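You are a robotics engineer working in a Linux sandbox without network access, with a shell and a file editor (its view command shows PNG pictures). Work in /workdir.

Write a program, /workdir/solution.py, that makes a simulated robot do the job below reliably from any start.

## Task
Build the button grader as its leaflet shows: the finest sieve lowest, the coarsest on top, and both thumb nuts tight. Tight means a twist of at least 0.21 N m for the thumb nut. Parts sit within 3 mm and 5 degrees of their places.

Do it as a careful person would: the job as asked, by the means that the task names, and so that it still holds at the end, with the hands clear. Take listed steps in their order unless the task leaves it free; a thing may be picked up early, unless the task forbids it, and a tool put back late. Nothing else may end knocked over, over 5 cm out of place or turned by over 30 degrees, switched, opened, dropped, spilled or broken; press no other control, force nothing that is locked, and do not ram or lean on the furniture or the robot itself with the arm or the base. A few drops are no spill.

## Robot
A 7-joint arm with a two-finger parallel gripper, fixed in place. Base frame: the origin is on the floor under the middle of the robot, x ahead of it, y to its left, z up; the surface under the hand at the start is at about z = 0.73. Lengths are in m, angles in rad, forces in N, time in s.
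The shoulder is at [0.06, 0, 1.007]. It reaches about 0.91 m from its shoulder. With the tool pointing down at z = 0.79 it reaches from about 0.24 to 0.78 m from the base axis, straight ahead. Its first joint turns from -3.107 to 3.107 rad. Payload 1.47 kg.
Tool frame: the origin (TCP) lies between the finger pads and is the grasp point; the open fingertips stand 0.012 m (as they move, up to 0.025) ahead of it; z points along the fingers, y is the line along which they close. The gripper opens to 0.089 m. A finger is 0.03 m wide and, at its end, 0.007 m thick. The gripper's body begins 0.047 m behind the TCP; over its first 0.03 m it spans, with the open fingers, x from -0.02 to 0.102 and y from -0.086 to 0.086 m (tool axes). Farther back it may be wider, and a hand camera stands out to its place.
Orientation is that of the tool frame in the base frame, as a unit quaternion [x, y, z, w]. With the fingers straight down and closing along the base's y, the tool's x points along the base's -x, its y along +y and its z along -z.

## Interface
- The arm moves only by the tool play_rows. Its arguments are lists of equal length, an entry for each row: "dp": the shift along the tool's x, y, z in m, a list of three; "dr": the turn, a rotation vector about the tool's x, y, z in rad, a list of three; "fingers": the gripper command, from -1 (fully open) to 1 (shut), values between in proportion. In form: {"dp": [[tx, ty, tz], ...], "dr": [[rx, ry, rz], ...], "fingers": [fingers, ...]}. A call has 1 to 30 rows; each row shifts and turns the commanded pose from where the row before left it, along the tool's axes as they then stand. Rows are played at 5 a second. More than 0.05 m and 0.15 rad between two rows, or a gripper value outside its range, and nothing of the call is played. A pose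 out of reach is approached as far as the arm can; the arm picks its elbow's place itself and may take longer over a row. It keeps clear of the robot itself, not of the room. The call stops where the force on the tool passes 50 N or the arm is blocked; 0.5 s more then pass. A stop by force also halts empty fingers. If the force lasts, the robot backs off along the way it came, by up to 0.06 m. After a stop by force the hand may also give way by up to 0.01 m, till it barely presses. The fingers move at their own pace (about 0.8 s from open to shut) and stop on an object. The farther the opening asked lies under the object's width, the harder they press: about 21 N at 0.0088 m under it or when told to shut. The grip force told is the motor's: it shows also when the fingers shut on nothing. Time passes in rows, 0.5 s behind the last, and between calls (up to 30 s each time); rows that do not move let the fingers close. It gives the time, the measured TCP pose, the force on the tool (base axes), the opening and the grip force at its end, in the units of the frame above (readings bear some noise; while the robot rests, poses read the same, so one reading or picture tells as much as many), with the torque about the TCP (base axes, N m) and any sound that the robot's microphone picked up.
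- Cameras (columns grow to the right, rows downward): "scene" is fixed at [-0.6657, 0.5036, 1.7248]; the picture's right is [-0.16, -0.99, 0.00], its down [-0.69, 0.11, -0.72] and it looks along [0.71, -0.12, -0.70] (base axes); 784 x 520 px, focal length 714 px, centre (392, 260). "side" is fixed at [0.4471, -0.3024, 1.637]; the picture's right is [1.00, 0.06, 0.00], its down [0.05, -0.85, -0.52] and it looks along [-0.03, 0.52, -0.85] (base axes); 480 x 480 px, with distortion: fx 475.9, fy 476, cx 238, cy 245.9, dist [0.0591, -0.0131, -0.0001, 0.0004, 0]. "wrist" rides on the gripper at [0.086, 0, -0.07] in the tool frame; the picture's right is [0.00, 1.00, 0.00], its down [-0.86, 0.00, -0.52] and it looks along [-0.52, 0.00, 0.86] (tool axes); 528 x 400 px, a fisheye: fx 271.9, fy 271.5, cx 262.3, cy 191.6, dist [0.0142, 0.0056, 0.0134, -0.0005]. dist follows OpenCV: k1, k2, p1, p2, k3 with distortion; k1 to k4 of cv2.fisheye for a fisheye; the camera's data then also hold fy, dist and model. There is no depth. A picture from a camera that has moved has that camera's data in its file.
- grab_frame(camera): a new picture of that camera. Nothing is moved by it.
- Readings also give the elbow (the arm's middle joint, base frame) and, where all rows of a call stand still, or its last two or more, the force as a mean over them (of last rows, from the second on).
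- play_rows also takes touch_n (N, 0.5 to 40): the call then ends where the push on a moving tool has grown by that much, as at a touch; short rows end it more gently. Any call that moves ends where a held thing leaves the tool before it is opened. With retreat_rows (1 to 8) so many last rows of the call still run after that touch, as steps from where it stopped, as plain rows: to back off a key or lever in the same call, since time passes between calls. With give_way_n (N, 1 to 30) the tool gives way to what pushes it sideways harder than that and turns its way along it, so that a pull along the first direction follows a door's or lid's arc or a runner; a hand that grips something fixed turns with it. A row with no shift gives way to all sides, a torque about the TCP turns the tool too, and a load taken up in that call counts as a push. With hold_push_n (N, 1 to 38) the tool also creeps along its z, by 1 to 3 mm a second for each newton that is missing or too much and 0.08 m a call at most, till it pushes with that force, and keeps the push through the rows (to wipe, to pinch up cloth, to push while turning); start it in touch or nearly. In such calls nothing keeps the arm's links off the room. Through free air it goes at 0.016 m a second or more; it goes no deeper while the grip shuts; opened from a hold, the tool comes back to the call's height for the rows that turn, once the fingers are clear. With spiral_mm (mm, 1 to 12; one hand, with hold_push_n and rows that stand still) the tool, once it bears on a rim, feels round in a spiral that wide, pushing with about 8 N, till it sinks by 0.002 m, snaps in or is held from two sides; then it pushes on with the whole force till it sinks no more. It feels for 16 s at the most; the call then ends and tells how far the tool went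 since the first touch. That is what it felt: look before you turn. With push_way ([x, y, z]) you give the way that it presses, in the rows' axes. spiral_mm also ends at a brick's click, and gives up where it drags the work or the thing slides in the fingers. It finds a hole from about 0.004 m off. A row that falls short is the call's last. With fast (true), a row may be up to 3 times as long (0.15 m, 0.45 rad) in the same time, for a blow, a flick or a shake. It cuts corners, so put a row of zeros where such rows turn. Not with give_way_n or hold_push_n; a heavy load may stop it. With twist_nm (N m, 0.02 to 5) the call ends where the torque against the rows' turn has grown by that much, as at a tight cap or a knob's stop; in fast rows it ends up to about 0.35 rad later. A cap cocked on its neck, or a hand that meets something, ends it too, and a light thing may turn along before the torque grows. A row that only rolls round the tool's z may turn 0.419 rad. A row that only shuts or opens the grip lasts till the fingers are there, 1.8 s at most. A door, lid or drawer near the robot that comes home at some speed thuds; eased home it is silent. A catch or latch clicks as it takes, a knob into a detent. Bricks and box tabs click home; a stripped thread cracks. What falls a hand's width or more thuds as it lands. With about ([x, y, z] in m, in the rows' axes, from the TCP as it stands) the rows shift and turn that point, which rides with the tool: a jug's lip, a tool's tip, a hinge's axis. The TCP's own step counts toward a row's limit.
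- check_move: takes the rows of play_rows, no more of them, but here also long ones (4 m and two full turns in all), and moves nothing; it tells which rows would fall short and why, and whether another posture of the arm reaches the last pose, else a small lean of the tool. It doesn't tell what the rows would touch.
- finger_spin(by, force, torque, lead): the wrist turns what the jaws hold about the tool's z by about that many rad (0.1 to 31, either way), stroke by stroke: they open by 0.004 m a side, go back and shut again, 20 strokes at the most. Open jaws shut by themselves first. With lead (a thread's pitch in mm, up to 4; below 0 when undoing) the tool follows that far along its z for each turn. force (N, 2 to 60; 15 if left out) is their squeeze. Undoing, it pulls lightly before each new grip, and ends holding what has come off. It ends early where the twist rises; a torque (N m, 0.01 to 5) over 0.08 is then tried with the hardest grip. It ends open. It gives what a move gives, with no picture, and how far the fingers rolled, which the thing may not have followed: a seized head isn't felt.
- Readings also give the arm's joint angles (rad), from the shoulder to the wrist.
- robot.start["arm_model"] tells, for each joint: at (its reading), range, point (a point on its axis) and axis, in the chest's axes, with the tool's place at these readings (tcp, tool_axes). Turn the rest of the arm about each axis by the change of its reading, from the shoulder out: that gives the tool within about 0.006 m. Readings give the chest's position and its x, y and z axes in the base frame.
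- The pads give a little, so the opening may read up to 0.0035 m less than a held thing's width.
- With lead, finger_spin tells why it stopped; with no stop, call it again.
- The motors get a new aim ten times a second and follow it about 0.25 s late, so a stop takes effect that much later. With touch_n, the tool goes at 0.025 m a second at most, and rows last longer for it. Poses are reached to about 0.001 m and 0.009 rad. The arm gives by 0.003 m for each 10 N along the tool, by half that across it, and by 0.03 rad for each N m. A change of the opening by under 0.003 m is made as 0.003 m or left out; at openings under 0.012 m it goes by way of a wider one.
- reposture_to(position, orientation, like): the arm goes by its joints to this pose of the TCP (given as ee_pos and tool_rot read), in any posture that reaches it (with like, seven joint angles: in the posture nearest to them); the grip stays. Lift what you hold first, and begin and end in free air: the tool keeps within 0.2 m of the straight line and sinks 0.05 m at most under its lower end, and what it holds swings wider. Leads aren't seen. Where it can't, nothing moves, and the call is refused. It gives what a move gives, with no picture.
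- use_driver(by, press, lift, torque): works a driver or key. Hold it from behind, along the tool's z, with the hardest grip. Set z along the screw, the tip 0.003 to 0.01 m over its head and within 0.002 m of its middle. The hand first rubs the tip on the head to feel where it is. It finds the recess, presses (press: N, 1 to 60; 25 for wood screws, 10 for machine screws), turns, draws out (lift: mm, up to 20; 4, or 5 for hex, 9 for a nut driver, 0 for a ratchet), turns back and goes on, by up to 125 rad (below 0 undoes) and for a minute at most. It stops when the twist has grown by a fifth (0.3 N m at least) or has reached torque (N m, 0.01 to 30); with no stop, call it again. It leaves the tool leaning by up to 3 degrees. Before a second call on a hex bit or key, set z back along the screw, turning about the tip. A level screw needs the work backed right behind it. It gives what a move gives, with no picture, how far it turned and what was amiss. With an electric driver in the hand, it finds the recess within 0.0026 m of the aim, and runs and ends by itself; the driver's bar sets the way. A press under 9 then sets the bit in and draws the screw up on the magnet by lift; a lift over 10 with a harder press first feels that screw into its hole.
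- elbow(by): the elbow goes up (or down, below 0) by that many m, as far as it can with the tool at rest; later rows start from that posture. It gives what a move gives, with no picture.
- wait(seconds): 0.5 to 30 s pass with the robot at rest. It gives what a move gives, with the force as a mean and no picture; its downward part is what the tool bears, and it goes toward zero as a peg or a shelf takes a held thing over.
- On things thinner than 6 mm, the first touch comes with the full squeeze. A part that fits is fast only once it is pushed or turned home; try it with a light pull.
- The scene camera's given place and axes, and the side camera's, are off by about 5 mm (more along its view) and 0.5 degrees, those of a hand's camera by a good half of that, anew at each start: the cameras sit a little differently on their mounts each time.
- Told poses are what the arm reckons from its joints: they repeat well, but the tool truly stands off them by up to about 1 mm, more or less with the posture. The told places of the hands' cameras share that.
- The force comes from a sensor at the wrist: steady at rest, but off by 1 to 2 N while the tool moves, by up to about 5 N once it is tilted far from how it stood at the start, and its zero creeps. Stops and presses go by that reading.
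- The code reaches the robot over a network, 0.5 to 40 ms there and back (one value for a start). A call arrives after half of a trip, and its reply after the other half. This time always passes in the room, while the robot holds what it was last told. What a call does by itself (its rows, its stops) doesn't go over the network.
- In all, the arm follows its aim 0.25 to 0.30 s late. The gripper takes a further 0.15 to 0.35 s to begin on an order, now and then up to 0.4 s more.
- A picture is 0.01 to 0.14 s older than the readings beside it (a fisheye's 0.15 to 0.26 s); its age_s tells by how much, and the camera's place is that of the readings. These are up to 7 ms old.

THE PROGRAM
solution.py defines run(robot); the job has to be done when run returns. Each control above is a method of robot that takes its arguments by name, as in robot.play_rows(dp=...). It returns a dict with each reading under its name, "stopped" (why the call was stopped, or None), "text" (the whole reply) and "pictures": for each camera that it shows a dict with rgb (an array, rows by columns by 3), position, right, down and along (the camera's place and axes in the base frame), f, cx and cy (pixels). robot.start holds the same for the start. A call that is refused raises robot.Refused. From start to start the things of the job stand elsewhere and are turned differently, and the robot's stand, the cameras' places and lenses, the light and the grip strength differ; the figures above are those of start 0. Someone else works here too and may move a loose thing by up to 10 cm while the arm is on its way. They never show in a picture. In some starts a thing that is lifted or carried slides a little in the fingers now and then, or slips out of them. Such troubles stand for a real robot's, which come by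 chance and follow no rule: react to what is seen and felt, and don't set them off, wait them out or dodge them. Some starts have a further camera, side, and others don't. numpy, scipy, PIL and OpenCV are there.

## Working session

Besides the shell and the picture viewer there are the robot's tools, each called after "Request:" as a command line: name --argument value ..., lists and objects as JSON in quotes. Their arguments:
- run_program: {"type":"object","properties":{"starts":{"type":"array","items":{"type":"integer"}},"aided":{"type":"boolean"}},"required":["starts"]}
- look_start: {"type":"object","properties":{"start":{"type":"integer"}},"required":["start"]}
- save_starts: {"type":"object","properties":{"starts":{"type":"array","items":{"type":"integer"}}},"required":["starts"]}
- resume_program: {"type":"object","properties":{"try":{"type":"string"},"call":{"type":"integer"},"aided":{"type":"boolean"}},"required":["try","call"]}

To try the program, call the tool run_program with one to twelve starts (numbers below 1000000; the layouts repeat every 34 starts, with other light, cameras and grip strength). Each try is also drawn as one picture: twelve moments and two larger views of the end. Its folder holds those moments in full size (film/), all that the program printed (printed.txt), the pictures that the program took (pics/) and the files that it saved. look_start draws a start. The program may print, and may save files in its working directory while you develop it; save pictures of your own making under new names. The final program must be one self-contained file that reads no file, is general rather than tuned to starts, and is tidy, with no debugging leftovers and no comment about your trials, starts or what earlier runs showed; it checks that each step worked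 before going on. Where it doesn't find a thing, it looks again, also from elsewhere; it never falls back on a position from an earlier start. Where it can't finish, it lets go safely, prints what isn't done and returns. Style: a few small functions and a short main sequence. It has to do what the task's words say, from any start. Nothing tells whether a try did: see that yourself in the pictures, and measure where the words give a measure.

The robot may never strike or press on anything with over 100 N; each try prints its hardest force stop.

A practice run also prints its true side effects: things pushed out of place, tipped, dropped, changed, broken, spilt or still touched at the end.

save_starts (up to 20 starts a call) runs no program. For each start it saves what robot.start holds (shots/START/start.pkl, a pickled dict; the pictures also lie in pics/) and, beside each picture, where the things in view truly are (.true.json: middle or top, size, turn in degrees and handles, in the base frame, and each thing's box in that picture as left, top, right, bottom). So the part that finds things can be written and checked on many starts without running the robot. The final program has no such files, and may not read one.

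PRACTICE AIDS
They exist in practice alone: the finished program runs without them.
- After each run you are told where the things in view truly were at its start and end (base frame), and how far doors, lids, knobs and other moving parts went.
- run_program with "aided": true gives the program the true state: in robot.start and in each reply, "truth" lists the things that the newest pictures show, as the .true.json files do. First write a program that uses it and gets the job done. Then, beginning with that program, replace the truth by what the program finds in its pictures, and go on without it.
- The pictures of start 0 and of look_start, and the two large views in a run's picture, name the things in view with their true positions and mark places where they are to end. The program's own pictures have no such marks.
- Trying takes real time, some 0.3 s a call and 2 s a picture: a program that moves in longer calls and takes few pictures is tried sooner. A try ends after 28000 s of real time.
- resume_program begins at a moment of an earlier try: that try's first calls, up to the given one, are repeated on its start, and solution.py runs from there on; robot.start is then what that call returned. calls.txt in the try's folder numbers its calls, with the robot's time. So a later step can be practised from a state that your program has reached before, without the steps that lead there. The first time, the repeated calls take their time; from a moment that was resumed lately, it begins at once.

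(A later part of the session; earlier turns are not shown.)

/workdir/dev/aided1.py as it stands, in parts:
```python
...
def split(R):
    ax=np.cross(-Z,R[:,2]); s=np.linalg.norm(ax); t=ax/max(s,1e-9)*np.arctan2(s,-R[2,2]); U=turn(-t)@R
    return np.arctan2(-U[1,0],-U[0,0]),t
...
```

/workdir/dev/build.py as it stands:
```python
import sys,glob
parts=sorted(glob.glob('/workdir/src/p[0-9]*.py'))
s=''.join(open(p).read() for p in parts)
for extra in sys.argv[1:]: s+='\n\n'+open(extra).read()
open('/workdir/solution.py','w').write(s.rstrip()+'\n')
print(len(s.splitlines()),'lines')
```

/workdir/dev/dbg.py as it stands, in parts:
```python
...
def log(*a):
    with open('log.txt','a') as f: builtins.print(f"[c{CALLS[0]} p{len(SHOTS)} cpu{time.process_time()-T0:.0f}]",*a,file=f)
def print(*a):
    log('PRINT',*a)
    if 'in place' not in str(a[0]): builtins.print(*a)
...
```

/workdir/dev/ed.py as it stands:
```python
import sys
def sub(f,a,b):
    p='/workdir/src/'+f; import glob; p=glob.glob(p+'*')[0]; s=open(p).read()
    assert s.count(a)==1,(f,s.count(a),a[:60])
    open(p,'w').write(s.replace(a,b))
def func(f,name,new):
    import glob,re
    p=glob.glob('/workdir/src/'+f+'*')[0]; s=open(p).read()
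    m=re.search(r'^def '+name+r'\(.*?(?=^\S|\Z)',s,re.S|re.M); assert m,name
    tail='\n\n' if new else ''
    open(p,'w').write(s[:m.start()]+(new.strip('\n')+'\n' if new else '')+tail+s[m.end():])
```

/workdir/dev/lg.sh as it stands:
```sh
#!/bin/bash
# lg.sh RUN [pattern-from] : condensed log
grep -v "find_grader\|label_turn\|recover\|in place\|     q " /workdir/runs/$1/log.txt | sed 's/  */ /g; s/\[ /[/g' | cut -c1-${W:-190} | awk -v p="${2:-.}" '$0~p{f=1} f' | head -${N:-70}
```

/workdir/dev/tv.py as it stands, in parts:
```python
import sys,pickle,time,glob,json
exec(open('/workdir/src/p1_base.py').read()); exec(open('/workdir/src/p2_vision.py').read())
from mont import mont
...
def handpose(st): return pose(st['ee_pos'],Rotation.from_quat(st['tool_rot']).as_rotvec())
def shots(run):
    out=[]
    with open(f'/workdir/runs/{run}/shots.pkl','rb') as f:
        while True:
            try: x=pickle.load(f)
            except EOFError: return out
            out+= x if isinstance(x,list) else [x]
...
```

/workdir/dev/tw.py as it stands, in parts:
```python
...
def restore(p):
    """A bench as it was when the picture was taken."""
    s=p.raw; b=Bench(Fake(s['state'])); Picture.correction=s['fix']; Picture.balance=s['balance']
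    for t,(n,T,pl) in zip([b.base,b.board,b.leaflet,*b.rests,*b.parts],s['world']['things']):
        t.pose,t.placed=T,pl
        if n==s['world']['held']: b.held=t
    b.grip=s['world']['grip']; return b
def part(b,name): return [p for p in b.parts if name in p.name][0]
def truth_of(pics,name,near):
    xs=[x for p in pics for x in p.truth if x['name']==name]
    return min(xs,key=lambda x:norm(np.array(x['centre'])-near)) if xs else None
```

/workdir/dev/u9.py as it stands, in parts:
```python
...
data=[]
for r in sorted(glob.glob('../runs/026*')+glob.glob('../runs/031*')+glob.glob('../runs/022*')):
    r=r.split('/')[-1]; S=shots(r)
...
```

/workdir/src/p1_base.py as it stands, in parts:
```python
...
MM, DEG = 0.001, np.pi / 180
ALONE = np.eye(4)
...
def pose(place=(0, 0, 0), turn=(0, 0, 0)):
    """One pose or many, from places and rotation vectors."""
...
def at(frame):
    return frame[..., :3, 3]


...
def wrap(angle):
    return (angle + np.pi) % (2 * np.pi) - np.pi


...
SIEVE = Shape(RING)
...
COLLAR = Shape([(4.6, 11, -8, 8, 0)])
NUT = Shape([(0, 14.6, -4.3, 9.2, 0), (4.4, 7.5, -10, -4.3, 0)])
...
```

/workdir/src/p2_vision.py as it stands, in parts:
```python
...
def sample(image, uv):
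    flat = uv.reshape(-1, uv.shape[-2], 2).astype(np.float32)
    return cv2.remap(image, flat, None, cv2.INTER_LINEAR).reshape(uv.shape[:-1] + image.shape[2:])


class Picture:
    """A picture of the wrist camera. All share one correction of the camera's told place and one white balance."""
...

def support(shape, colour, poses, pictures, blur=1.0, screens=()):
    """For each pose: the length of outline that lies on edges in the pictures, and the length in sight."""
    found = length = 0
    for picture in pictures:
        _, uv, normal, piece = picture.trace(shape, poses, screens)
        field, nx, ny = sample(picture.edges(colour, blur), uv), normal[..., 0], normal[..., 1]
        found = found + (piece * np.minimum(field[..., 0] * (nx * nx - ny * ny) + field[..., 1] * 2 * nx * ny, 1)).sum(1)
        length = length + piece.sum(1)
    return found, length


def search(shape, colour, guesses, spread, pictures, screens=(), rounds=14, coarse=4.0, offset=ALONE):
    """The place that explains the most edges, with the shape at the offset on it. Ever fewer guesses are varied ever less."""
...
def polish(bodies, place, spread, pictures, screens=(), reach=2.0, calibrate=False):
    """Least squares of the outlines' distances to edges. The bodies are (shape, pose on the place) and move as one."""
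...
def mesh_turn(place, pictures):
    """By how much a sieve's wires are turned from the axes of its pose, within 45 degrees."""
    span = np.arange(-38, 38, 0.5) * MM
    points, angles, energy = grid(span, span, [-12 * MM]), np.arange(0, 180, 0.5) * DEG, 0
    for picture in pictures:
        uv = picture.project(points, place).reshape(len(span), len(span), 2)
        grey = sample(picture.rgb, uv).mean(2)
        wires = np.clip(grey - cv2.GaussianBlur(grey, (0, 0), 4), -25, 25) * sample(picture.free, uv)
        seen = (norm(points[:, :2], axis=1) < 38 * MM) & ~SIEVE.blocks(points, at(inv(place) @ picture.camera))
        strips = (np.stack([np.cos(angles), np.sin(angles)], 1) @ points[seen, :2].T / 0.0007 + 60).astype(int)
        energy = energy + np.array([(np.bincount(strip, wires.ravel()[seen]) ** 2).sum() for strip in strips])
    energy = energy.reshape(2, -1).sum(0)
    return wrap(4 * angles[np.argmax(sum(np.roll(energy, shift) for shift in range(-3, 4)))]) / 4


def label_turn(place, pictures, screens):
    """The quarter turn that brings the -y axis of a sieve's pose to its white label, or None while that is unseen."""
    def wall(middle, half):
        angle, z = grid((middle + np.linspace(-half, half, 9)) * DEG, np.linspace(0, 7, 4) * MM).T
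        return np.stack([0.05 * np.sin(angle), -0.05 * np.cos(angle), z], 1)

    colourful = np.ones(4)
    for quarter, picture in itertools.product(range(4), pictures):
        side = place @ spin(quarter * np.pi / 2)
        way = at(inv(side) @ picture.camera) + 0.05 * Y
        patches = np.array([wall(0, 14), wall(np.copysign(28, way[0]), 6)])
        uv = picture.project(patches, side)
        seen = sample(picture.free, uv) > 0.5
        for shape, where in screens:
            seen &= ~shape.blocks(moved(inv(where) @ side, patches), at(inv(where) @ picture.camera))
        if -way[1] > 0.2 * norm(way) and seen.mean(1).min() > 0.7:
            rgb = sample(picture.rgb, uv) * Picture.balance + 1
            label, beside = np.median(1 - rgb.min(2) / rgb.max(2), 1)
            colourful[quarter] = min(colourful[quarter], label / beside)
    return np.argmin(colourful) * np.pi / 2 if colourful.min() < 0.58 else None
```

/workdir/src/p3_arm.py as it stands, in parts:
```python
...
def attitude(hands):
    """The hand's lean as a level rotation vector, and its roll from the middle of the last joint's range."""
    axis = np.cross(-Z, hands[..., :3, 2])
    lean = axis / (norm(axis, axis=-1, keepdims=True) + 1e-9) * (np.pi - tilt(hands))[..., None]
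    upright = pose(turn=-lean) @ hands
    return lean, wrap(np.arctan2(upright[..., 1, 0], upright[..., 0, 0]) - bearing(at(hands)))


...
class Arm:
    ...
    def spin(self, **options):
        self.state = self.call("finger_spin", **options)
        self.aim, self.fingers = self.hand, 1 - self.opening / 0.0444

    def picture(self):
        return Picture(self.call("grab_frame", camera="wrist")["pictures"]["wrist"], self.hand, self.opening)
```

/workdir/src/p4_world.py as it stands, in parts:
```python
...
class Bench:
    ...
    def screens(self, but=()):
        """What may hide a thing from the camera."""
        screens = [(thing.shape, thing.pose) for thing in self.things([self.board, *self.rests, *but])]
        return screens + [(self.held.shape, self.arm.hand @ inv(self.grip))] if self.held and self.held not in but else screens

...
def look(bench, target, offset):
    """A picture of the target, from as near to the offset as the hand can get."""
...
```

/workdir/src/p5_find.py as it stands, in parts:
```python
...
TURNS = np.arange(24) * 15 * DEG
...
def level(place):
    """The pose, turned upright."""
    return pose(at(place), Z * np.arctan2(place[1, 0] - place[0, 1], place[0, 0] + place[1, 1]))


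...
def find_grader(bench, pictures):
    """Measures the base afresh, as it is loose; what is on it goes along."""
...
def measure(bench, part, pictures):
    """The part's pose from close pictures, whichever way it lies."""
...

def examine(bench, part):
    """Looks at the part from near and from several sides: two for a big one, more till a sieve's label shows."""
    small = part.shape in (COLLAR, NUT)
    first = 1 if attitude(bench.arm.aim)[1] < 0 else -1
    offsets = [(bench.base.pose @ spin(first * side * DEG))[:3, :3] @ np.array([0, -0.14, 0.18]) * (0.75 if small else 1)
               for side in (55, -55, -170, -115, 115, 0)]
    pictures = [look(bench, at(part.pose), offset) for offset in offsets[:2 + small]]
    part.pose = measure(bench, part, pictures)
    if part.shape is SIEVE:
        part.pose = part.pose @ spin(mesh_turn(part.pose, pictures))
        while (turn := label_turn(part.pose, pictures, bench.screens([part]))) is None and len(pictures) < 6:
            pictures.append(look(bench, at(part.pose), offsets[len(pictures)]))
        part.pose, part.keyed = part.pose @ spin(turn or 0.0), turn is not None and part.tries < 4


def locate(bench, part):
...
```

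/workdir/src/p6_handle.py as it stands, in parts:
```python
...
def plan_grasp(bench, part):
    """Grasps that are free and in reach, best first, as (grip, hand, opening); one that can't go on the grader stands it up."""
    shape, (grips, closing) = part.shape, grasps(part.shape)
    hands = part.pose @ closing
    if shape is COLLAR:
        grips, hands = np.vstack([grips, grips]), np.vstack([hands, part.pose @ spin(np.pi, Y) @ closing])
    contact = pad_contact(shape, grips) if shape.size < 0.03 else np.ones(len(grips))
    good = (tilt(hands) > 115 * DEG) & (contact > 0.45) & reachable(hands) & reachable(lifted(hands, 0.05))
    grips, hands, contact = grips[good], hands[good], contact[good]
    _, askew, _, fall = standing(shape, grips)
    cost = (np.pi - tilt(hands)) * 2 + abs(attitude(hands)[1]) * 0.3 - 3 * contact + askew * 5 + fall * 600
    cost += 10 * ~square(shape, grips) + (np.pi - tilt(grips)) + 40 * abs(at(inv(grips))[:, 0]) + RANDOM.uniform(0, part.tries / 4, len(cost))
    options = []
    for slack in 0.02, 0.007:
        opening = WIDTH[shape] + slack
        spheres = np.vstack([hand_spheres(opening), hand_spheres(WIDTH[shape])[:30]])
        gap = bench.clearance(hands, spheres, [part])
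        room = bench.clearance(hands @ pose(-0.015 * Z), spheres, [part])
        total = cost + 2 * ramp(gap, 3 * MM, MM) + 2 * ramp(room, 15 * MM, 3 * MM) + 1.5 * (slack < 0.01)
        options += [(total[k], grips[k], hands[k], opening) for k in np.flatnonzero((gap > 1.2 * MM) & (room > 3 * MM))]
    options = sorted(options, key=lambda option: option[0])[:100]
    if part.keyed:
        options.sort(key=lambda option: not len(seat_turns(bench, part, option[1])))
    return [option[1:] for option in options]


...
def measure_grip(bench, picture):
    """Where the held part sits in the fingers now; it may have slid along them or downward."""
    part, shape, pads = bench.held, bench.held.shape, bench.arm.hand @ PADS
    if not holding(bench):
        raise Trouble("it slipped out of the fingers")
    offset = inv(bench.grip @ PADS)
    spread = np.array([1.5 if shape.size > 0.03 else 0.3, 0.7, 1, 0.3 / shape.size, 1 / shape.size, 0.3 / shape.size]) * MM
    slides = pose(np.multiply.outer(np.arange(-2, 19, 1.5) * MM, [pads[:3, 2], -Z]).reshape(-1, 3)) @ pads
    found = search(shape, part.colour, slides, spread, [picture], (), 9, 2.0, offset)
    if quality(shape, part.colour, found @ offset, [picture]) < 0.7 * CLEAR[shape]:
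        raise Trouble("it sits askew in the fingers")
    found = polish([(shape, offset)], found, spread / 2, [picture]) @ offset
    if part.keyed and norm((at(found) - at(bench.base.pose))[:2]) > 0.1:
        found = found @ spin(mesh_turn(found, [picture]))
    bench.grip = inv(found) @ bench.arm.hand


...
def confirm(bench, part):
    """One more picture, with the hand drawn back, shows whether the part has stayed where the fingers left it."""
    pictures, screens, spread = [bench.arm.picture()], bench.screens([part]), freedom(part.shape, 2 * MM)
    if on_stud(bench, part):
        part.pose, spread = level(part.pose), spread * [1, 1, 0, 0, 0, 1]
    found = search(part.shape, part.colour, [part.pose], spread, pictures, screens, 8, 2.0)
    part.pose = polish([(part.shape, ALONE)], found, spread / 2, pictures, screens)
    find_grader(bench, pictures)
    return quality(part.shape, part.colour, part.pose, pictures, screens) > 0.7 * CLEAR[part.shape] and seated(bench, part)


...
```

```bash
cd /workdir/dev; python - <<'E'
from ed import *
sub('p2','''        grey = sample(picture.rgb, uv).mean(2)
        wires = np.clip(grey - cv2.GaussianBlur(grey, (0, 0), 4), -25, 25) * sample(picture.free, uv)
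''','''        thin = cv2.morphologyEx(sample(picture.rgb, uv).mean(2), cv2.MORPH_TOPHAT, cv2.getStructuringElement(cv2.MORPH_ELLIPSE, (11, 11)))
        wires = (thin.clip(0, 25) - cv2.GaussianBlur(thin.clip(0, 25), (0, 0), 4)) * sample(picture.free, uv)
''')
sub('p6','''    if part.keyed and norm((at(found) - at(bench.base.pose))[:2]) > 0.1:
''','''    if part.keyed:
''')
E
cat > u11.py <<'E'
from tw import *
src=open('/workdir/src/p2_vision.py').read()
import re
f=re.search(r'^def label_turn.*?(?=^\S|\Z)',src,re.S|re.M).group(0)
f=f.replace('label_turn','lt').replace('np.ones(4)','np.full(4,9.)'); f=f[:f.index('    return np.argmin')]+'    return colourful\n'; exec(f)
rows=[]
for r in sorted(glob.glob('../runs/026*')+glob.glob('../runs/031*')+glob.glob('../runs/022*')):
    r=r.split('/')[-1]; S=shots(r); k=0
    while k<len(S):
        if S[k]['tag']!='look': k+=1; continue
        j=k
        while j<len(S) and S[j]['tag']=='look': j+=1
        name=[n for n,T,pl in S[k]['world']['things'][5:] if not pl][0]
        if 'sieve' in name and j<len(S):
            P=[]
            for s in S[k:j]:
                p=Picture(s['pictures']['wrist'],handpose(s['state']),s['state']['width']); p.raw=s; p.truth=s['truth']; P.append(p)
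            b=restore(P[0]); pt=part(b,name); T=[T for n,T,pl in S[j]['world']['things'] if n==name][0]; x=truth_of(P,name,at(pt.pose))
            if T is not None and x and norm(at(T)-x['centre'])<.004:
                q=round(wrap(x['yaw']*DEG-np.arctan2(level(T)[1,0],level(T)[0,0]))/(np.pi/2)); T=T@spin(q*np.pi/2)
                rows.append((r,name,len(P),lt(T,P[:2],b.screens([pt])),lt(T,P,b.screens([pt]))))
        k=j
print(len(rows))
for i in (3,4):
    A=np.array([r[i] for r in rows]); lab=A[:,0]; oth=A[:,1:].ravel()
    print('label',np.sort(lab[lab<9])[-10:],(lab<9).sum(),'others',np.sort(oth)[:12],'three seen & no label',((A[:,1:]<9).all(1)&(lab==9)).sum(),'undecided',((lab==9)&~(A[:,1:]<9).all(1)).sum())
print(collections.Counter(r[2] for r in rows))
print([(r[0],r[1],r[4]) for r in rows if r[4][0]>.45])
E
python u11.py
```

```text
123
label [0.22 0.22 0.22 0.22 0.25 0.26 0.27 0.27 0.29 0.51] 34 others [0.64 0.68 0.68 0.69 0.69 0.7  0.71 0.72 0.74 0.75 0.76 0.76] three seen & no label 3 undecided 86
label [0.24 0.25 0.26 0.27 0.27 0.27 0.27 0.29 0.3  0.45] 122 others [0.64 0.68 0.68 0.69 0.69 0.7  0.71 0.71 0.72 0.72 0.73 0.74] three seen & no label 0 undecided 1
Counter({6: 73, 2: 33, 3: 11, 5: 3, 4: 3})
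[('031_start135', 'blue sieve', array([9.  , 0.91, 0.78, 9.  ]))]
```

```bash
cd /workdir/dev; python - <<'E'
from ed import *
func('p5','examine','''
def examine(bench, part):
    """Looks at the part from near and from several sides, and goes round a sieve till its label shows."""
    sides, far = ((55, -55, -170), 0.75) if part.shape in (COLLAR, NUT) else ((42, -42), 1)
    first = 1 if attitude(bench.arm.aim)[1] < 0 else -1
    offsets = [(bench.base.pose @ spin(first * side * DEG))[:3, :3] @ [0, -0.14 * far, 0.18 * far] for side in sides]
    pictures = [look(bench, at(part.pose), offset) for offset in offsets]
    part.pose = measure(bench, part, pictures)
    if part.shape is SIEVE:
        part.pose = part.pose @ spin(mesh_turn(part.pose, pictures))
        unseen = sorted(part.pose @ spin(TURNS[::6]), key=lambda side: side[:3, 1] @ bench.base.pose[:3, 1])
        while (turn := label_turn(part.pose, pictures, bench.screens([part]))) is None and unseen:
            pictures.append(look(bench, at(part.pose), unseen.pop()[:3, :3] @ [0, -0.16, 0.17]))
        part.pose, part.keyed = part.pose @ spin(turn or 0.0), turn is not None and part.tries < 4
''')
sub('p6','''    part.pose = polish([(part.shape, ALONE)], found, spread / 2, pictures, screens)
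    find_grader(bench, pictures)
''','''    found = polish([(part.shape, ALONE)], found, spread / 2, pictures, screens)
    part.pose = found @ spin(mesh_turn(found, pictures)) if part.keyed else found
    find_grader(bench, pictures)
''')
E
python build.py dbg.py
```

```text
1269 lines
```

Request:
run_program --starts '[131,223,255,225,230,224,777777,245]' --aided true

```text
start 131: the program ran to its end; ended at 1035 s after 458 calls; force stops 0; side effects: none; picture: runs/036_start131/film.png
truly, at the start (base frame, m): catch pan middle [0.678, -0.097, 0.75], turned 143.0 degrees; blue sieve middle [0.205, 0.325, 0.753], turned 178.0 degrees; green sieve middle [0.608, 0.205, 0.753], turned -45.0 degrees; yellow sieve middle [0.185, 0.515, 0.753], turned 134.0 degrees; orange sieve middle [0.506, 0.103, 0.753], turned -45.0 degrees; red sieve middle [0.346, 0.467, 0.753], turned -45.0 degrees; sieve cover middle [0.088, 0.418, 0.753], turned -29.0 degrees; clamp bar middle [0.35, 0.209, 0.758], turned -45.0 degrees; spacer collar middle [0.749, -0.023, 0.738], turned -109.0 degrees; spacer collar middle [0.735, 0.027, 0.747], turned -119.0 degrees; thumb nut middle [0.6, -0.026, 0.749], turned 177.0 degrees; thumb nut middle [0.692, 0.239, 0.749], turned 126.0 degrees
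truly, at the end (base frame, m): catch pan middle [0.46, 0.318, 0.769], turned 110.0 degrees; blue sieve middle [0.46, 0.318, 0.79], turned -45.0 degrees; green sieve middle [0.46, 0.318, 0.811], turned -45.0 degrees; yellow sieve middle [0.46, 0.318, 0.832], turned -45.0 degrees; orange sieve middle [0.46, 0.318, 0.853], turned -45.0 degrees; red sieve middle [0.459, 0.318, 0.874], turned -45.0 degrees; sieve cover middle [0.459, 0.318, 0.895], turned -73.0 degrees; clamp bar middle [0.46, 0.319, 0.917], turned -45.0 degrees; spacer collar middle [0.511, 0.266, 0.932], turned -31.0 degrees; spacer collar middle [0.408, 0.371, 0.932], turned -77.0 degrees; thumb nut middle [0.407, 0.371, 0.95], turned -159.0 degrees; thumb nut middle [0.512, 0.266, 0.95], turned 120.0 degrees; grader base middle [0.46, 0.318, 0.846], turned -45.0 degrees; grader board middle [0.424, 0.283, 0.74], turned -45.0 degrees; button grader leaflet middle [0.662, 0.487, 0.863], turned -42.0 degrees
placed 12 calls 458 pics 100 cpu 93 t 1034.9

start 223: the program ran to its end; ended at 1105 s after 470 calls; force stops 0; side effects: none; picture: runs/036_start223/film.png
truly, at the start (base frame, m): catch pan middle [0.5, -0.383, 0.751], turned 101.0 degrees; blue sieve middle [0.338, 0.256, 0.753], turned -114.0 degrees; green sieve middle [0.553, -0.155, 0.753], turned -2.0 degrees; yellow sieve middle [0.525, 0.37, 0.753], turned -90.0 degrees; orange sieve middle [0.337, -0.138, 0.753], turned 87.0 degrees; red sieve middle [0.525, 0.235, 0.753], turned -90.0 degrees; sieve cover middle [0.388, 0.419, 0.753], turned 142.0 degrees; clamp bar middle [0.345, 0.05, 0.758], turned -90.0 degrees; spacer collar middle [0.406, -0.393, 0.741], turned 3.0 degrees; spacer collar middle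 [0.414, -0.35, 0.747], turned -178.0 degrees; thumb nut middle [0.321, -0.262, 0.749], turned -179.0 degrees; thumb nut middle [0.316, -0.33, 0.749], turned -29.0 degrees; grader base middle [0.5, 0.05, 0.846], turned -90.0 degrees; grader board middle [0.45, 0.05, 0.74], turned -90.0 degrees
truly, at the end (base frame, m): catch pan middle [0.5, 0.05, 0.769], turned -151.0 degrees; blue sieve middle [0.499, 0.051, 0.79], turned -89.0 degrees; green sieve middle [0.5, 0.05, 0.811], turned -90.0 degrees; yellow sieve middle [0.5, 0.049, 0.832], turned -89.0 degrees; orange sieve middle [0.5, 0.05, 0.853], turned -90.0 degrees; red sieve middle [0.5, 0.051, 0.874], turned -90.0 degrees; sieve cover middle [0.5, 0.051, 0.895], turned 97.0 degrees; clamp bar middle [0.501, 0.051, 0.917], turned -90.0 degrees; spacer collar middle [0.5, -0.024, 0.932], turned 117.0 degrees; spacer collar middle [0.499, 0.124, 0.932], turned -120.0 degrees; thumb nut middle [0.5, 0.124, 0.95], turned -147.0 degrees; thumb nut middle [0.5, -0.024, 0.95], turned -9.0 degrees; grader base middle [0.5, 0.05, 0.846], turned -90.0 degrees; grader board middle [0.45, 0.05, 0.74], turned -90.0 degrees; button grader leaflet middle [0.739, -0.045, 0.863], turned -88.0 degrees
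placed 12 calls 467 pics 101 cpu 96 t 1105.5

start 255: the program ran to its end; ended at 1115 s after 507 calls; force stops 0; side effects: none; picture: runs/036_start255/film.png
truly, at the start (base frame, m): catch pan middle [0.813, 0.042, 0.753], turned -30.0 degrees; blue sieve middle [0.245, 0.327, 0.753], turned 43.0 degrees; green sieve middle [0.643, 0.17, 0.753], turned -45.0 degrees; yellow sieve middle [0.286, 0.527, 0.753], turned -45.0 degrees; orange sieve middle [0.541, 0.067, 0.753], turned -45.0 degrees; red sieve middle [0.382, 0.431, 0.753], turned -45.0 degrees; sieve cover middle [0.137, 0.447, 0.753], turned -106.0 degrees; clamp bar middle [0.385, 0.173, 0.758], turned -45.0 degrees; spacer collar middle [0.708, -0.087, 0.747], turned 28.0 degrees; spacer collar middle [0.654, 0.045, 0.747], turned -9.0 degrees; thumb nut middle [0.742, 0.13, 0.749], turned -93.0 degrees; thumb nut middle [0.612, -0.095, 0.749], turned -59.0 degrees; grader base middle [0.495, 0.283, 0.846], turned -45.0 degrees; grader board middle [0.46, 0.247, 0.74], turned -45.0 degrees; button grader leaflet middle [0.662, 0.481, 0.863], turned -38.0 degrees
truly, at the end (base frame, m): catch pan middle [0.495, 0.282, 0.769], turned 30.0 degrees; blue sieve middle [0.495, 0.283, 0.79], turned -44.0 degrees; green sieve middle [0.494, 0.282, 0.811], turned -45.0 degrees; yellow sieve middle [0.495, 0.283, 0.832], turned -45.0 degrees; orange sieve middle [0.495, 0.282, 0.853], turned -44.0 degrees; red sieve middle [0.495, 0.283, 0.874], turned -45.0 degrees; sieve cover middle [0.495, 0.283, 0.895], turned -153.0 degrees; clamp bar middle [0.495, 0.284, 0.917], turned -45.0 degrees; spacer collar middle [0.547, 0.231, 0.932], turned 61.0 degrees; spacer collar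 middle [0.443, 0.335, 0.932], turned 33.0 degrees; thumb nut middle [0.443, 0.335, 0.95], turned -84.0 degrees; thumb nut middle [0.547, 0.231, 0.95], turned -32.0 degrees; grader base middle [0.495, 0.283, 0.846], turned -45.0 degrees; grader board middle [0.46, 0.248, 0.74], turned -45.0 degrees; button grader leaflet middle [0.662, 0.481, 0.863], turned -38.0 degrees
placed 12 calls 507 pics 106 cpu 97 t 1114.9

start 225: the program ran to its end; ended at 1124 s after 511 calls; force stops 0; side effects: none; picture: runs/036_start225/film.png
truly, at the start (base frame, m): catch pan middle [0.656, 0.022, 0.75], turned 46.0 degrees; blue sieve middle [0.133, 0.371, 0.753], turned -48.0 degrees; green sieve middle [0.537, 0.276, 0.753], turned -45.0 degrees; yellow sieve middle [0.18, 0.633, 0.753], turned -45.0 degrees; orange sieve middle [0.373, 0.127, 0.753], turned 49.0 degrees; red sieve middle [0.276, 0.537, 0.753], turned -45.0 degrees; sieve cover middle [0.026, 0.552, 0.753], turned -103.0 degrees; clamp bar middle [0.279, 0.279, 0.758], turned -45.0 degrees; spacer collar middle [0.601, 0.105, 0.747], turned -27.0 degrees; spacer collar middle [0.667, 0.204, 0.747], turned 55.0 degrees; thumb nut middle [0.52, -0.031, 0.749], turned -146.0 degrees; thumb nut middle [0.701, 0.108, 0.749], turned 73.0 degrees; grader base middle [0.389, 0.389, 0.846], turned -45.0 degrees; grader board middle [0.354, 0.354, 0.74], turned -45.0 degrees; button grader leaflet middle [0.624, 0.502, 0.863], turned -52.0 degrees
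truly, at the end (base frame, m): catch pan middle [0.388, 0.389, 0.769], turned 161.0 degrees; blue sieve middle [0.389, 0.388, 0.79], turned -44.0 degrees; green sieve middle [0.389, 0.389, 0.811], turned -45.0 degrees; yellow sieve middle [0.389, 0.39, 0.832], turned -45.0 degrees; orange sieve middle [0.389, 0.389, 0.853], turned -45.0 degrees; red sieve middle [0.389, 0.389, 0.874], turned -45.0 degrees; sieve cover middle [0.389, 0.39, 0.895], turned -147.0 degrees; clamp bar middle [0.388, 0.389, 0.917], turned -45.0 degrees; spacer collar middle [0.441, 0.337, 0.932], turned -18.0 degrees; spacer collar middle [0.337, 0.441, 0.932], turned 99.0 degrees; thumb nut middle [0.337, 0.441, 0.95], turned -66.0 degrees; thumb nut middle [0.441, 0.337, 0.95], turned 84.0 degrees; grader base middle [0.389, 0.389, 0.846], turned -45.0 degrees; grader board middle [0.354, 0.354, 0.74], turned -45.0 degrees; button grader leaflet middle [0.624, 0.502, 0.863], turned -52.0 degrees
right collar: the fingers didn't get it
right thumb nut: stopped in row 19: the held thing left the tool; the commanded pose is now the measured one
placed 12 calls 511 pics 110 cpu 107 t 1123.7

start 230: the program ran to its end; ended at 1251 s after 560 calls; force stops 0; side effects: none; picture: runs/036_start230/film.png
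truly, at the start (base frame, m): catch pan middle [0.791, 0.059, 0.753], turned 16.0 degrees; blue sieve middle [0.276, 0.301, 0.753], turned -44.0 degrees; green sieve middle [0.643, 0.17, 0.753], turned -45.0 degrees; yellow sieve middle [0.286, 0.527, 0.753], turned -45.0 degrees; orange sieve middle [0.498, 0.035, 0.753], turned -79.0 degrees; red sieve middle [0.382, 0.431, 0.753], turned -45.0 degrees; sieve cover middle [0.154, 0.453, 0.753], turned -143.0 degrees; clamp bar middle [0.385, 0.173, 0.758], turned -45.0 degrees; spacer collar middle [0.759, -0.073, 0.738], turned -16.0 degrees; spacer collar middle [0.672, -0.17, 0.738], turned -161.0 degrees; thumb nut middle [0.639, -0.037, 0.749], turned -89.0 degrees; thumb nut middle [0.735, -0.13, 0.74], turned 60.0 degrees; grader board middle [0.46, 0.247, 0.74], turned -45.0 degrees; grader base middle [0.495, 0.283, 0.846], turned -45.0 degrees
truly, at the end (base frame, m): catch pan middle [0.495, 0.283, 0.769], turned 0.0 degrees; blue sieve middle [0.495, 0.283, 0.79], turned -44.0 degrees; green sieve middle [0.495, 0.283, 0.811], turned -45.0 degrees; yellow sieve middle [0.495, 0.283, 0.832], turned -45.0 degrees; orange sieve middle [0.496, 0.283, 0.853], turned -45.0 degrees; red sieve middle [0.495, 0.283, 0.874], turned -45.0 degrees; sieve cover middle [0.495, 0.283, 0.895], turned 172.0 degrees; clamp bar middle [0.495, 0.284, 0.917], turned -45.0 degrees; spacer collar middle [0.547, 0.231, 0.932], turned 59.0 degrees; spacer collar middle [0.443, 0.336, 0.932], turned -70.0 degrees; thumb nut middle [0.547, 0.231, 0.95], turned -77.0 degrees; thumb nut middle [0.443, 0.335, 0.95], turned 113.0 degrees; grader base middle [0.495, 0.283, 0.846], turned -45.0 degrees; grader board middle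 [0.46, 0.247, 0.74], turned -45.0 degrees; button grader leaflet middle [0.684, 0.479, 0.863], turned -55.0 degrees
red sieve: stopped in row 9: the held thing left the tool; the commanded pose is now the measured one
placed 12 calls 560 pics 119 cpu 130 t 1251.0

start 224: the program ran to its end; ended at 1291 s after 606 calls; force stops 0; side effects: none; picture: runs/036_start224/film.png
truly, at the start (base frame, m): catch pan middle [0.565, -0.401, 0.753], turned 75.0 degrees; blue sieve middle [0.43, 0.135, 0.753], turned -90.0 degrees; green sieve middle [0.575, -0.235, 0.753], turned -90.0 degrees; yellow sieve middle [0.487, 0.271, 0.753], turned -177.0 degrees; orange sieve middle [0.386, -0.246, 0.753], turned 158.0 degrees; red sieve middle [0.575, 0.135, 0.753], turned -90.0 degrees; sieve cover middle [0.364, 0.255, 0.753], turned -1.0 degrees; clamp bar middle [0.395, -0.05, 0.758], turned -90.0 degrees; spacer collar middle [0.682, -0.388, 0.741], turned 88.0 degrees; spacer collar middle [0.378, -0.416, 0.747], turned -6.0 degrees; thumb nut middle [0.447, -0.346, 0.749], turned 155.0 degrees; thumb nut middle [0.41, -0.498, 0.74], turned -151.0 degrees; grader base middle [0.55, -0.05, 0.846], turned -90.0 degrees; grader board middle [0.5, -0.05, 0.74], turned -90.0 degrees
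truly, at the end (base frame, m): catch pan middle [0.55, -0.049, 0.769], turned 30.0 degrees; blue sieve middle [0.551, -0.05, 0.79], turned -90.0 degrees; green sieve middle [0.55, -0.049, 0.811], turned -90.0 degrees; yellow sieve middle [0.55, -0.049, 0.832], turned -90.0 degrees; orange sieve middle [0.55, -0.049, 0.853], turned -90.0 degrees; red sieve middle [0.55, -0.049, 0.874], turned -90.0 degrees; sieve cover middle [0.55, -0.05, 0.895], turned -47.0 degrees; clamp bar middle [0.551, -0.05, 0.917], turned -90.0 degrees; spacer collar middle [0.55, -0.123, 0.932], turned -177.0 degrees; spacer collar middle [0.55, 0.024, 0.932], turned 40.0 degrees; thumb nut middle [0.55, 0.024, 0.95], turned 175.0 degrees; thumb nut middle [0.55, -0.124, 0.95], turned -110.0 degrees; grader base middle [0.55, -0.05, 0.846], turned -90.0 degrees; grader board middle [0.5, -0.05, 0.74], turned -90.0 degrees; button grader leaflet middle [0.789, -0.13, 0.863], turned -88.0 degrees
blue sieve: it has moved
blue sieve: it isn't where it was seen; looking again
placed 12 calls 606 pics 129 cpu 138 t 1290.7

start 777777: the program ran to its end; ended at 1105 s after 499 calls; force stops 0; side effects: none; picture: runs/036_start777777/film.png
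truly, at the start (base frame, m): catch pan middle [0.699, 0.248, 0.751], turned -9.0 degrees; blue sieve middle [0.141, 0.379, 0.753], turned -146.0 degrees; green sieve middle [0.537, 0.276, 0.753], turned -45.0 degrees; yellow sieve middle [0.18, 0.633, 0.753], turned -45.0 degrees; orange sieve middle [0.401, 0.163, 0.753], turned -121.0 degrees; red sieve middle [0.276, 0.537, 0.753], turned -45.0 degrees; sieve cover middle [0.062, 0.513, 0.753], turned 172.0 degrees; clamp bar middle [0.279, 0.279, 0.758], turned -45.0 degrees; spacer collar middle [0.671, 0.035, 0.738], turned 86.0 degrees; spacer collar middle [0.517, 0.026, 0.747], turned 146.0 degrees; thumb nut middle [0.511, 0.11, 0.749], turned -108.0 degrees; thumb nut middle [0.569, 0.004, 0.749], turned 8.0 degrees; grader base middle [0.389, 0.389, 0.846], turned -45.0 degrees; grader board middle [0.354, 0.354, 0.74], turned -45.0 degrees
truly, at the end (base frame, m): catch pan middle [0.389, 0.389, 0.769], turned -12.0 degrees; blue sieve middle [0.389, 0.389, 0.79], turned -45.0 degrees; green sieve middle [0.389, 0.389, 0.811], turned -45.0 degrees; yellow sieve middle [0.389, 0.389, 0.832], turned -45.0 degrees; orange sieve middle [0.388, 0.389, 0.853], turned -45.0 degrees; red sieve middle [0.388, 0.389, 0.874], turned -45.0 degrees; sieve cover middle [0.388, 0.389, 0.895], turned 128.0 degrees; clamp bar middle [0.388, 0.389, 0.917], turned -45.0 degrees; spacer collar middle [0.441, 0.337, 0.932], turned 172.0 degrees; spacer collar middle [0.337, 0.441, 0.932], turned -151.0 degrees; thumb nut middle [0.337, 0.441, 0.95], turned -86.0 degrees; thumb nut middle [0.441, 0.337, 0.95], turned 30.0 degrees; grader base middle [0.389, 0.389, 0.846], turned -45.0 degrees; grader board middle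 [0.354, 0.354, 0.74], turned -45.0 degrees; button grader leaflet middle [0.582, 0.561, 0.863], turned -47.0 degrees
orange sieve: the fingers didn't get it
placed 12 calls 499 pics 108 cpu 108 t 1105.3

start 245: the program ran to its end; ended at 1052 s after 473 calls; force stops 0; side effects: none; picture: runs/036_start245/film.png
truly, at the start (base frame, m): catch pan middle [0.726, 0.084, 0.753], turned -82.0 degrees; blue sieve middle [0.235, 0.402, 0.753], turned -145.0 degrees; green sieve middle [0.608, 0.276, 0.753], turned -45.0 degrees; yellow sieve middle [0.251, 0.633, 0.753], turned -45.0 degrees; orange sieve middle [0.49, 0.125, 0.753], turned -93.0 degrees; red sieve middle [0.346, 0.537, 0.753], turned -45.0 degrees; sieve cover middle [0.127, 0.489, 0.753], turned 142.0 degrees; clamp bar middle [0.35, 0.279, 0.758], turned -45.0 degrees; spacer collar middle [0.765, 0.197, 0.747], turned -82.0 degrees; spacer collar middle [0.701, 0.301, 0.747], turned -41.0 degrees; thumb nut middle [0.647, -0.054, 0.74], turned -35.0 degrees; thumb nut middle [0.618, 0.007, 0.749], turned -42.0 degrees; grader board middle [0.424, 0.354, 0.74], turned -45.0 degrees; grader base middle [0.46, 0.389, 0.846], turned -45.0 degrees
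truly, at the end (base frame, m): catch pan middle [0.459, 0.389, 0.769], turned -127.0 degrees; blue sieve middle [0.46, 0.389, 0.79], turned -45.0 degrees; green sieve middle [0.46, 0.389, 0.811], turned -45.0 degrees; yellow sieve middle [0.46, 0.388, 0.832], turned -46.0 degrees; orange sieve middle [0.46, 0.389, 0.853], turned -45.0 degrees; red sieve middle [0.46, 0.389, 0.874], turned -45.0 degrees; sieve cover middle [0.459, 0.388, 0.895], turned 111.0 degrees; clamp bar middle [0.46, 0.389, 0.917], turned -45.0 degrees; spacer collar middle [0.407, 0.441, 0.932], turned -41.0 degrees; spacer collar middle [0.512, 0.337, 0.932], turned -10.0 degrees; thumb nut middle [0.407, 0.441, 0.95], turned 32.0 degrees; thumb nut middle [0.512, 0.337, 0.95], turned -4.0 degrees; grader base middle [0.46, 0.389, 0.846], turned -45.0 degrees; grader board middle [0.424, 0.354, 0.74], turned -45.0 degrees; button grader leaflet middle [0.695, 0.498, 0.863], turned -48.0 degrees
placed 12 calls 473 pics 103 cpu 93 t 1052.1
```

```bash
cd /workdir/dev; f(){ grep -v "find_grader\|label_turn\|in place" ../runs/$1/log.txt | sed 's/  */ /g; s/\[ /[/g' | cut -c1-185 | grep -B$3 -A$4 "$2" | grep -v "^ [a-z]" ; }; f 036_start225 "close_on TROUBLE" 5 12; echo; f 036_start777777 "close_on TROUBLE" 5 12; echo; f 036_start224 "close_on TROUBLE" 4 22; cat > qs.py <<'E'
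import sys,glob,collections,numpy as np
Q=collections.defaultdict(list)
for pat in sys.argv[1:]:
  for f in glob.glob(f'/workdir/runs/{pat}*/log.txt'):
    for l in open(f):
        w=l.split()
        if len(w)==7 and w[3]=='q': Q[w[4],w[5] if w[5] in('white','black','brass','None') else 'sieve'].append((float(w[6]),f.split('/')[-2][9:]+w[1]))
for k in sorted(Q):
    v=sorted(Q[k]); print(k,len(v),'med',v[len(v)//2][0],v[:4])
E
python qs.py 036
```

```text
[c313 p69 cpu67] repo stop: None pos [542. 58.3 834.3] F [0. -0.1 -0.4] Mz -0.010 w 40.3 t 489.2 
[c316 p70 cpu68] q measure white 0.70
[c316 p70 cpu68] examine right collar at [600.9 104.9 747. ] tilt 0.0 yaw 0.0 | err [-0.1 -0.1 0. ] ttilt 0 tyaw -27.0
[c320 p71 cpu71] q close_on white 0.69
[c323 p71 cpu71] play 5 stop: None pos [599.8 105.5 766. ] F [0.3 0.1 -0.3] Mz -0.010 w 42.2 t 503.5 
[c324 p71 cpu71] close_on TROUBLE the fingers didn't get it
[c324 p71 cpu71] PRINT right collar: the fingers didn't get it
[c327 p71 cpu71] recover 
[c334 p73 cpu71] repo stop: None pos [349.5 348. 1034.8] F [-0.1 -0.1 -0.2] Mz -0.020 w 35.8 t 517.9 
[c337 p74 cpu74] survey 
[c338 p74 cpu74] repo stop: None pos [150.6 545.6 1034.6] F [-0.3 0. -0.4] Mz -0.030 w 35.8 t 525.7 
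[c342 p75 cpu74] repo stop: None pos [585.4 135.4 826.6] F [0.1 0.1 -0.4] Mz 0.000 w 35.8 t 532.8 
[c348 p77 cpu75] q measure white 0.67
[c348 p77 cpu75] examine right collar at [639.6 180.6 747. ] tilt 0.0 yaw -60.3 | err [0.6 -0.4 0. ] ttilt 0 tyaw -29.0

[c206 p47 cpu51] confirm yellow sieve True off [-0.6 0.2 1.3 0.4 0.3 0.3] at [388. 389. 833.3] tilt 0.5 yaw -44.7 | err [-1. -0. 1.3] ttilt 0 tyaw -45.0
[c213 p49 cpu52] q measure orange 0.62
[c213 p49 cpu52] examine orange sieve at [400.5 163.4 753. ] tilt 0.0 yaw -121.1 | err [-0.5 0.4 0. ] ttilt 0 tyaw -121.0
[c217 p50 cpu53] q close_on orange 0.58
[c220 p50 cpu53] play 5 stop: None pos [411.9 118.2 776.3] F [0.1 0.3 -0.2] Mz -0.010 w 24.9 t 348.6 
[c221 p50 cpu53] close_on TROUBLE the fingers didn't get it
[c221 p50 cpu53] PRINT orange sieve: the fingers didn't get it
[c224 p50 cpu53] recover 
[c231 p52 cpu53] repo stop: None pos [347.4 349.4 1034.2] F [0.6 0.4 -0.3] Mz 0.000 w 18.8 t 361.7 
[c234 p53 cpu56] q spot orange 0.56
[c234 p53 cpu56] q spot orange 0.14
[c234 p53 cpu58] q spot red 0.58
[c234 p53 cpu58] q spot black 0.65
[c234 p53 cpu59] q spot black 0.12
[c234 p53 cpu60] q spot black 0.08
[c234 p53 cpu61] q spot black 0.40
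[c234 p53 cpu61] q spot_bar None 0.48
[c234 p53 cpu62] survey 

[c97 p22 cpu34] q measure blue 0.48
[c97 p22 cpu35] examine blue sieve at [559.5 -410.5 753. ] tilt 0.0 yaw -0.4 | err [0.5 -0.5 0. ] ttilt 0 tyaw 90.0
[c99 p22 cpu35] repo stop: None pos [551.2 -325.2 878.6] F [0. 0.1 -0.1] Mz -0.010 w 36.0 t 165.1 
[c102 p23 cpu35] q close_on blue 0.01
[c102 p23 cpu35] close_on TROUBLE it has moved
[c102 p23 cpu35] PRINT blue sieve: it has moved
[c104 p23 cpu35] recover 
[c108 p24 cpu35] repo stop: None pos [486.3 -415.8 892.6] F [0. 0.1 -0.1] Mz -0.020 w 36.0 t 180.1 
[c112 p25 cpu36] q measure blue 0.16
[c112 p25 cpu36] examine TROUBLE it isn't where it was seen
[c112 p25 cpu36] PRINT blue sieve: it isn't where it was seen; looking again
[c113 p25 cpu36] repo stop: None pos [486.6 -410.7 887.1] F [0.4 0.1 0. ] Mz 0.030 w 36.0 t 190.5 
[c117 p26 cpu36] repo stop: None pos [509.5 -341.8 1033.7] F [-0.1 0.2 -0.2] Mz -0.010 w 36.0 t 197.3 
[c121 p27 cpu36] repo stop: None pos [516.8 -57.5 1033.1] F [-0.4 0. -0.2] Mz 0.000 w 36.0 t 201.5 
[c124 p28 cpu38] q spot blue 0.43
[c124 p28 cpu39] q spot green 0.45
[c124 p28 cpu40] q spot yellow 0.48
[c124 p28 cpu40] q spot yellow 0.08
[c124 p28 cpu41] q spot orange 0.54
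[c124 p28 cpu42] q spot red 0.49
[c124 p28 cpu43] q spot black 0.58
[c124 p28 cpu43] q spot black 0.16
[c124 p28 cpu44] q spot black 0.19
[c124 p28 cpu44] q spot_bar None 0.44
[c124 p28 cpu50] q spot_bar None 0.42
[c124 p28 cpu51] survey 
('calibrate', 'None') 16 med 0.72 [(0.59, '223p9'), (0.59, '224p9'), (0.59, '230p9'), (0.62, '225p9')]
('close_on', 'None') 8 med 0.72 [(0.66, '224p93'), (0.67, '131p69'), (0.67, '225p64'), (0.7, '777777p77')]
('close_on', 'black') 8 med 0.62 [(0.52, '223p58'), (0.58, '224p80'), (0.58, '230p65'), (0.59, '255p68')]
('close_on', 'brass') 19 med 0.47 [(0.38, '245p100'), (0.4, '255p103'), (0.41, '131p90'), (0.41, '224p119')]
('close_on', 'sieve') 50 med 0.56 [(0.01, '224p23'), (0.47, '223p26'), (0.48, '230p30'), (0.49, '224p42')]
('close_on', 'white') 27 med 0.69 [(0.53, '224p100'), (0.59, '224p12'), (0.6, '131p12'), (0.61, '223p72')]
('confirm', 'None') 8 med 0.68 [(0.65, '255p78'), (0.66, '777777p80'), (0.67, '225p67'), (0.67, '230p81')]
('confirm', 'black') 8 med 0.64 [(0.59, '777777p74'), (0.6, '223p62'), (0.62, '245p69'), (0.64, '224p84')]
('confirm', 'brass') 16 med 0.52 [(0.35, '230p102'), (0.43, '224p129'), (0.45, '223p94'), (0.46, '225p103')]
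('confirm', 'sieve') 40 med 0.53 [(0.41, '230p34'), (0.43, '224p46'), (0.47, '223p30'), (0.47, '225p30')]
('confirm', 'white') 24 med 0.61 [(0.48, '224p115'), (0.52, '255p92'), (0.53, '230p16'), (0.55, '224p108')]
('find_base', 'None') 8 med 0.57 [(0.46, '255p2'), (0.48, '224p2'), (0.52, '131p2'), (0.56, '223p2')]
('find_grader', 'None') 266 med 0.6 [(0.34, '224p37'), (0.34, '224p37'), (0.44, '224p51'), (0.44, '245p31')]
('measure', 'None') 8 med 0.77 [(0.59, '224p92'), (0.69, '225p63'), (0.73, '131p68'), (0.76, '245p71')]
('measure', 'black') 8 med 0.67 [(0.6, '223p57'), (0.62, '224p79'), (0.65, '230p64'), (0.67, '131p61')]
('measure', 'brass') 19 med 0.48 [(0.33, '230p110'), (0.39, '255p95'), (0.4, '224p118'), (0.4, '255p102')]
('measure', 'sieve') 51 med 0.57 [(0.16, '224p25'), (0.48, '224p22'), (0.48, '224p41'), (0.49, '223p18')]
('measure', 'white') 27 med 0.65 [(0.5, '224p99'), (0.55, '230p91'), (0.57, '223p71'), (0.58, '255p88')]
('measure_grip', 'None') 16 med 0.63 [(0.47, '224p95'), (0.51, '230p80'), (0.53, '131p71'), (0.56, '255p77')]
('measure_grip', 'black') 24 med 0.61 [(0.46, '230p68'), (0.49, '255p71'), (0.52, '131p65'), (0.52, '223p61')]
('measure_grip', 'brass') 35 med 0.52 [(0.38, '224p120'), (0.39, '230p100'), (0.42, '230p101'), (0.43, '230p117')]
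('measure_grip', 'sieve') 129 med 0.56 [(0.28, '224p60'), (0.36, '245p45'), (0.42, '223p29'), (0.43, '245p44')]
('measure_grip', 'white') 58 med 0.59 [(0.42, '230p87'), (0.43, '223p73'), (0.46, '223p78'), (0.46, '225p87')]
('spot', 'black') 34 med 0.34 [(0.07, '223p9'), (0.08, '777777p53'), (0.09, '230p9'), (0.12, '230p55')]
('spot', 'sieve') 57 med 0.52 [(0.0, '255p9'), (0.03, '224p9'), (0.04, '131p9'), (0.06, '223p9')]
('spot', 'white') 23 med 0.46 [(0.08, '131p9'), (0.11, '224p9'), (0.11, '245p9'), (0.12, '225p9')]
('spot_bar', 'None') 19 med 0.46 [(0.37, '230p55'), (0.42, '224p28'), (0.43, '224p87'), (0.44, '224p28')]
```

```bash
cd /workdir/dev; grep -h "spot_bar\|^      clamp bar" ../runs/036_start224/log.txt ../runs/036_start230/log.txt ../runs/036_start223/log.txt ../runs/031_start135/log.txt| sed 's/  */ /g' | cut -c1-150; N=24 ./lg.sh 036_start224 "confirm catch"; grep -h "q spot_bar" ../runs/0[23]*/log.txt | awk '{print $NF}' | sort -n | tr '\n' ' '
```

```text
[c30 p9 cpu25] q spot_bar None 0.48
 clamp bar at [395.1 -49.5 757.6] tilt 0.1 yaw -90.0 | err [ 0.1 0.5 -0.4] ttilt 0 tyaw -90.0
[c124 p28 cpu44] q spot_bar None 0.44
[c124 p28 cpu50] q spot_bar None 0.42
 clamp bar None
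[c386 p87 cpu91] q spot_bar None 0.44
[c386 p87 cpu103] q spot_bar None 0.43
 clamp bar None
[c396 p90 cpu107] q spot_bar None 0.45
 clamp bar at [395.6 -49.7 758.1] tilt 0.0 yaw -89.9 | err [0.6 0.3 0.1] ttilt 0 tyaw -90.0
[c28 p9 cpu23] q spot_bar None 0.46
 clamp bar at [384.7 173.6 759. ] tilt 0.0 yaw -45.2 | err [-0.3 0.6 1. ] ttilt 0 tyaw -45.0
[c240 p55 cpu62] q spot_bar None 0.44
[c240 p55 cpu70] q spot_bar None 0.37
 clamp bar None
[c313 p72 cpu83] q spot_bar None 0.44
[c313 p72 cpu91] q spot_bar None 0.44
 clamp bar None
[c324 p75 cpu95] q spot_bar None 0.46
 clamp bar at [384.7 173.3 758.8] tilt 0.1 yaw -44.8 | err [-0.3 0.3 0.8] ttilt 0 tyaw -45.0
[c29 p9 cpu25] q spot_bar None 0.46
 clamp bar at [345.3 49.7 758.3] tilt 0.1 yaw -89.9 | err [ 0.3 -0.3 0.3] ttilt 0 tyaw -90.0
[c26 p8 cpu22] q spot_bar None 0.48
 clamp bar at [419.7 280.4 759.6] tilt 0.3 yaw -45.2 | err [-1.3 1.4 1.6] ttilt 0 tyaw -45.0
[c96 p25 cpu43] q spot_bar None 0.33
[c96 p25 cpu53] q spot_bar None 0.37
 clamp bar None
[c344 p86 cpu95] q spot_bar None 0.44
[c344 p86 cpu106] q spot_bar None 0.42
 clamp bar None
[c353 p89 cpu111] q spot_bar None 0.45
 clamp bar at [419.5 280. 759.5] tilt 0.3 yaw -45.1 | err [-1.5 1. 1.5] ttilt 0 tyaw -45.0
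[c64 p16 cpu31] confirm catch pan True off [-0.3 -0.1 0.4 0.4 0. -104.8] at [549.9 -49.7 769.4] tilt 0.3 yaw 165.1 | err [-0.1 -0.7 0.4] ttilt 0 tyaw 30.0
[c68 p17 cpu31] repo stop: None pos [351.8 144.4 890.6] F [0.2 0.2 -0.1] Mz 0.020 w 18.7 t 113.6 
[c72 p18 cpu32] examine blue sieve at [430.3 135.1 753. ] tilt 0.0 yaw -89.9 | err [0.3 0.1 0. ] ttilt 0 tyaw -90.0
[c74 p18 cpu32] repo stop: None pos [367. 146.1 874.3] F [0. 0.3 -0.3] Mz -0.010 w 36.0 t 125.9 
[c80 p19 cpu32] play 5 stop: None pos [476.3 123.3 776.2] F [0. 0.2 -0.1] Mz 0.000 w 24.8 t 133.2 
[c81 p19 cpu32] close_on blue sieve at [430.5 135. 753.9] tilt 0.4 yaw -90.0 | err [0.5 -0. 0.9] ttilt 0 tyaw -90.0 part-in-hand [-0.7 -47.3 22.1] lean 0.0 w 5.3 hand lean 0
[c83 p20 cpu33] measure_grip blue sieve at [430. 134.7 793.7] tilt 0.6 yaw -90.2 | err [0. -0.3 0.7] ttilt 0 tyaw -90.0 part-in-hand [-1.1 -47.3 21.9] lean 1.0 w 5.3
[c87 p20 cpu33] play 3 stop: row 8: TOUCH pos [513.6 -397.6 776.3] F [-0.1 0.4 0. ] Mz 0.000 w 5.3 t 149.6 
[c90 p20 cpu33] set_down 
[c94 p21 cpu33] repo stop: None pos [472. -412.8 876.8] F [0.1 0.3 0. ] Mz 0.010 w 18.7 t 156.9 
[c97 p22 cpu35] examine blue sieve at [559.5 -410.5 753. ] tilt 0.0 yaw -0.4 | err [0.5 -0.5 0. ] ttilt 0 tyaw 90.0
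[c99 p22 cpu35] repo stop: None pos [551.2 -325.2 878.6] F [0. 0.1 -0.1] Mz -0.010 w 36.0 t 165.1 
[c102 p23 cpu35] close_on TROUBLE it has moved
[c102 p23 cpu35] PRINT blue sieve: it has moved
[c108 p24 cpu35] repo stop: None pos [486.3 -415.8 892.6] F [0. 0.1 -0.1] Mz -0.020 w 36.0 t 180.1 
[c112 p25 cpu36] examine TROUBLE it isn't where it was seen
[c112 p25 cpu36] PRINT blue sieve: it isn't where it was seen; looking again
[c113 p25 cpu36] repo stop: None pos [486.6 -410.7 887.1] F [0.4 0.1 0. ] Mz 0.030 w 36.0 t 190.5 
[c117 p26 cpu36] repo stop: None pos [509.5 -341.8 1033.7] F [-0.1 0.2 -0.2] Mz -0.010 w 36.0 t 197.3 
[c121 p27 cpu36] repo stop: None pos [516.8 -57.5 1033.1] F [-0.4 0. -0.2] Mz 0.000 w 36.0 t 201.5 
[c124 p28 cpu51] survey 
 blue sieve at [573.5 -349.2 755.1] tilt 5.7 yaw -0.3 | err [0.5 -0.2 2.1] ttilt 0 tyaw 90.0
 green sieve at [575.7 -235.5 752.2] tilt 2.2 yaw 0.0 | err [0.7 -0.5 -0.8] ttilt 0 tyaw -90.0
 yellow sieve at [489.5 268.7 767.4] tilt 10.7 yaw -0.2 | err [2.5 -2.3 14.4] ttilt 0 tyaw -177.0
0.32 0.33 0.36 0.37 0.37 0.42 0.42 0.42 0.43 0.43 0.43 0.43 0.44 0.44 0.44 0.44 0.44 0.44 0.44 0.44 0.44 0.44 0.44 0.45 0.45 0.45 0.46 0.46 0.46 0.46 0.46 0.47 0.47 0.47 0.47 0.48 0.48 0.48 0.48 0.49 0.51 0.51 0.51 0.51 0.51 0.52 0.52 0.52 0.52 0.52 0.52 0.53 0.53 0.54 0.54 0.55 0.56 0.59 0.59 0.61 0.61 0.63 
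```

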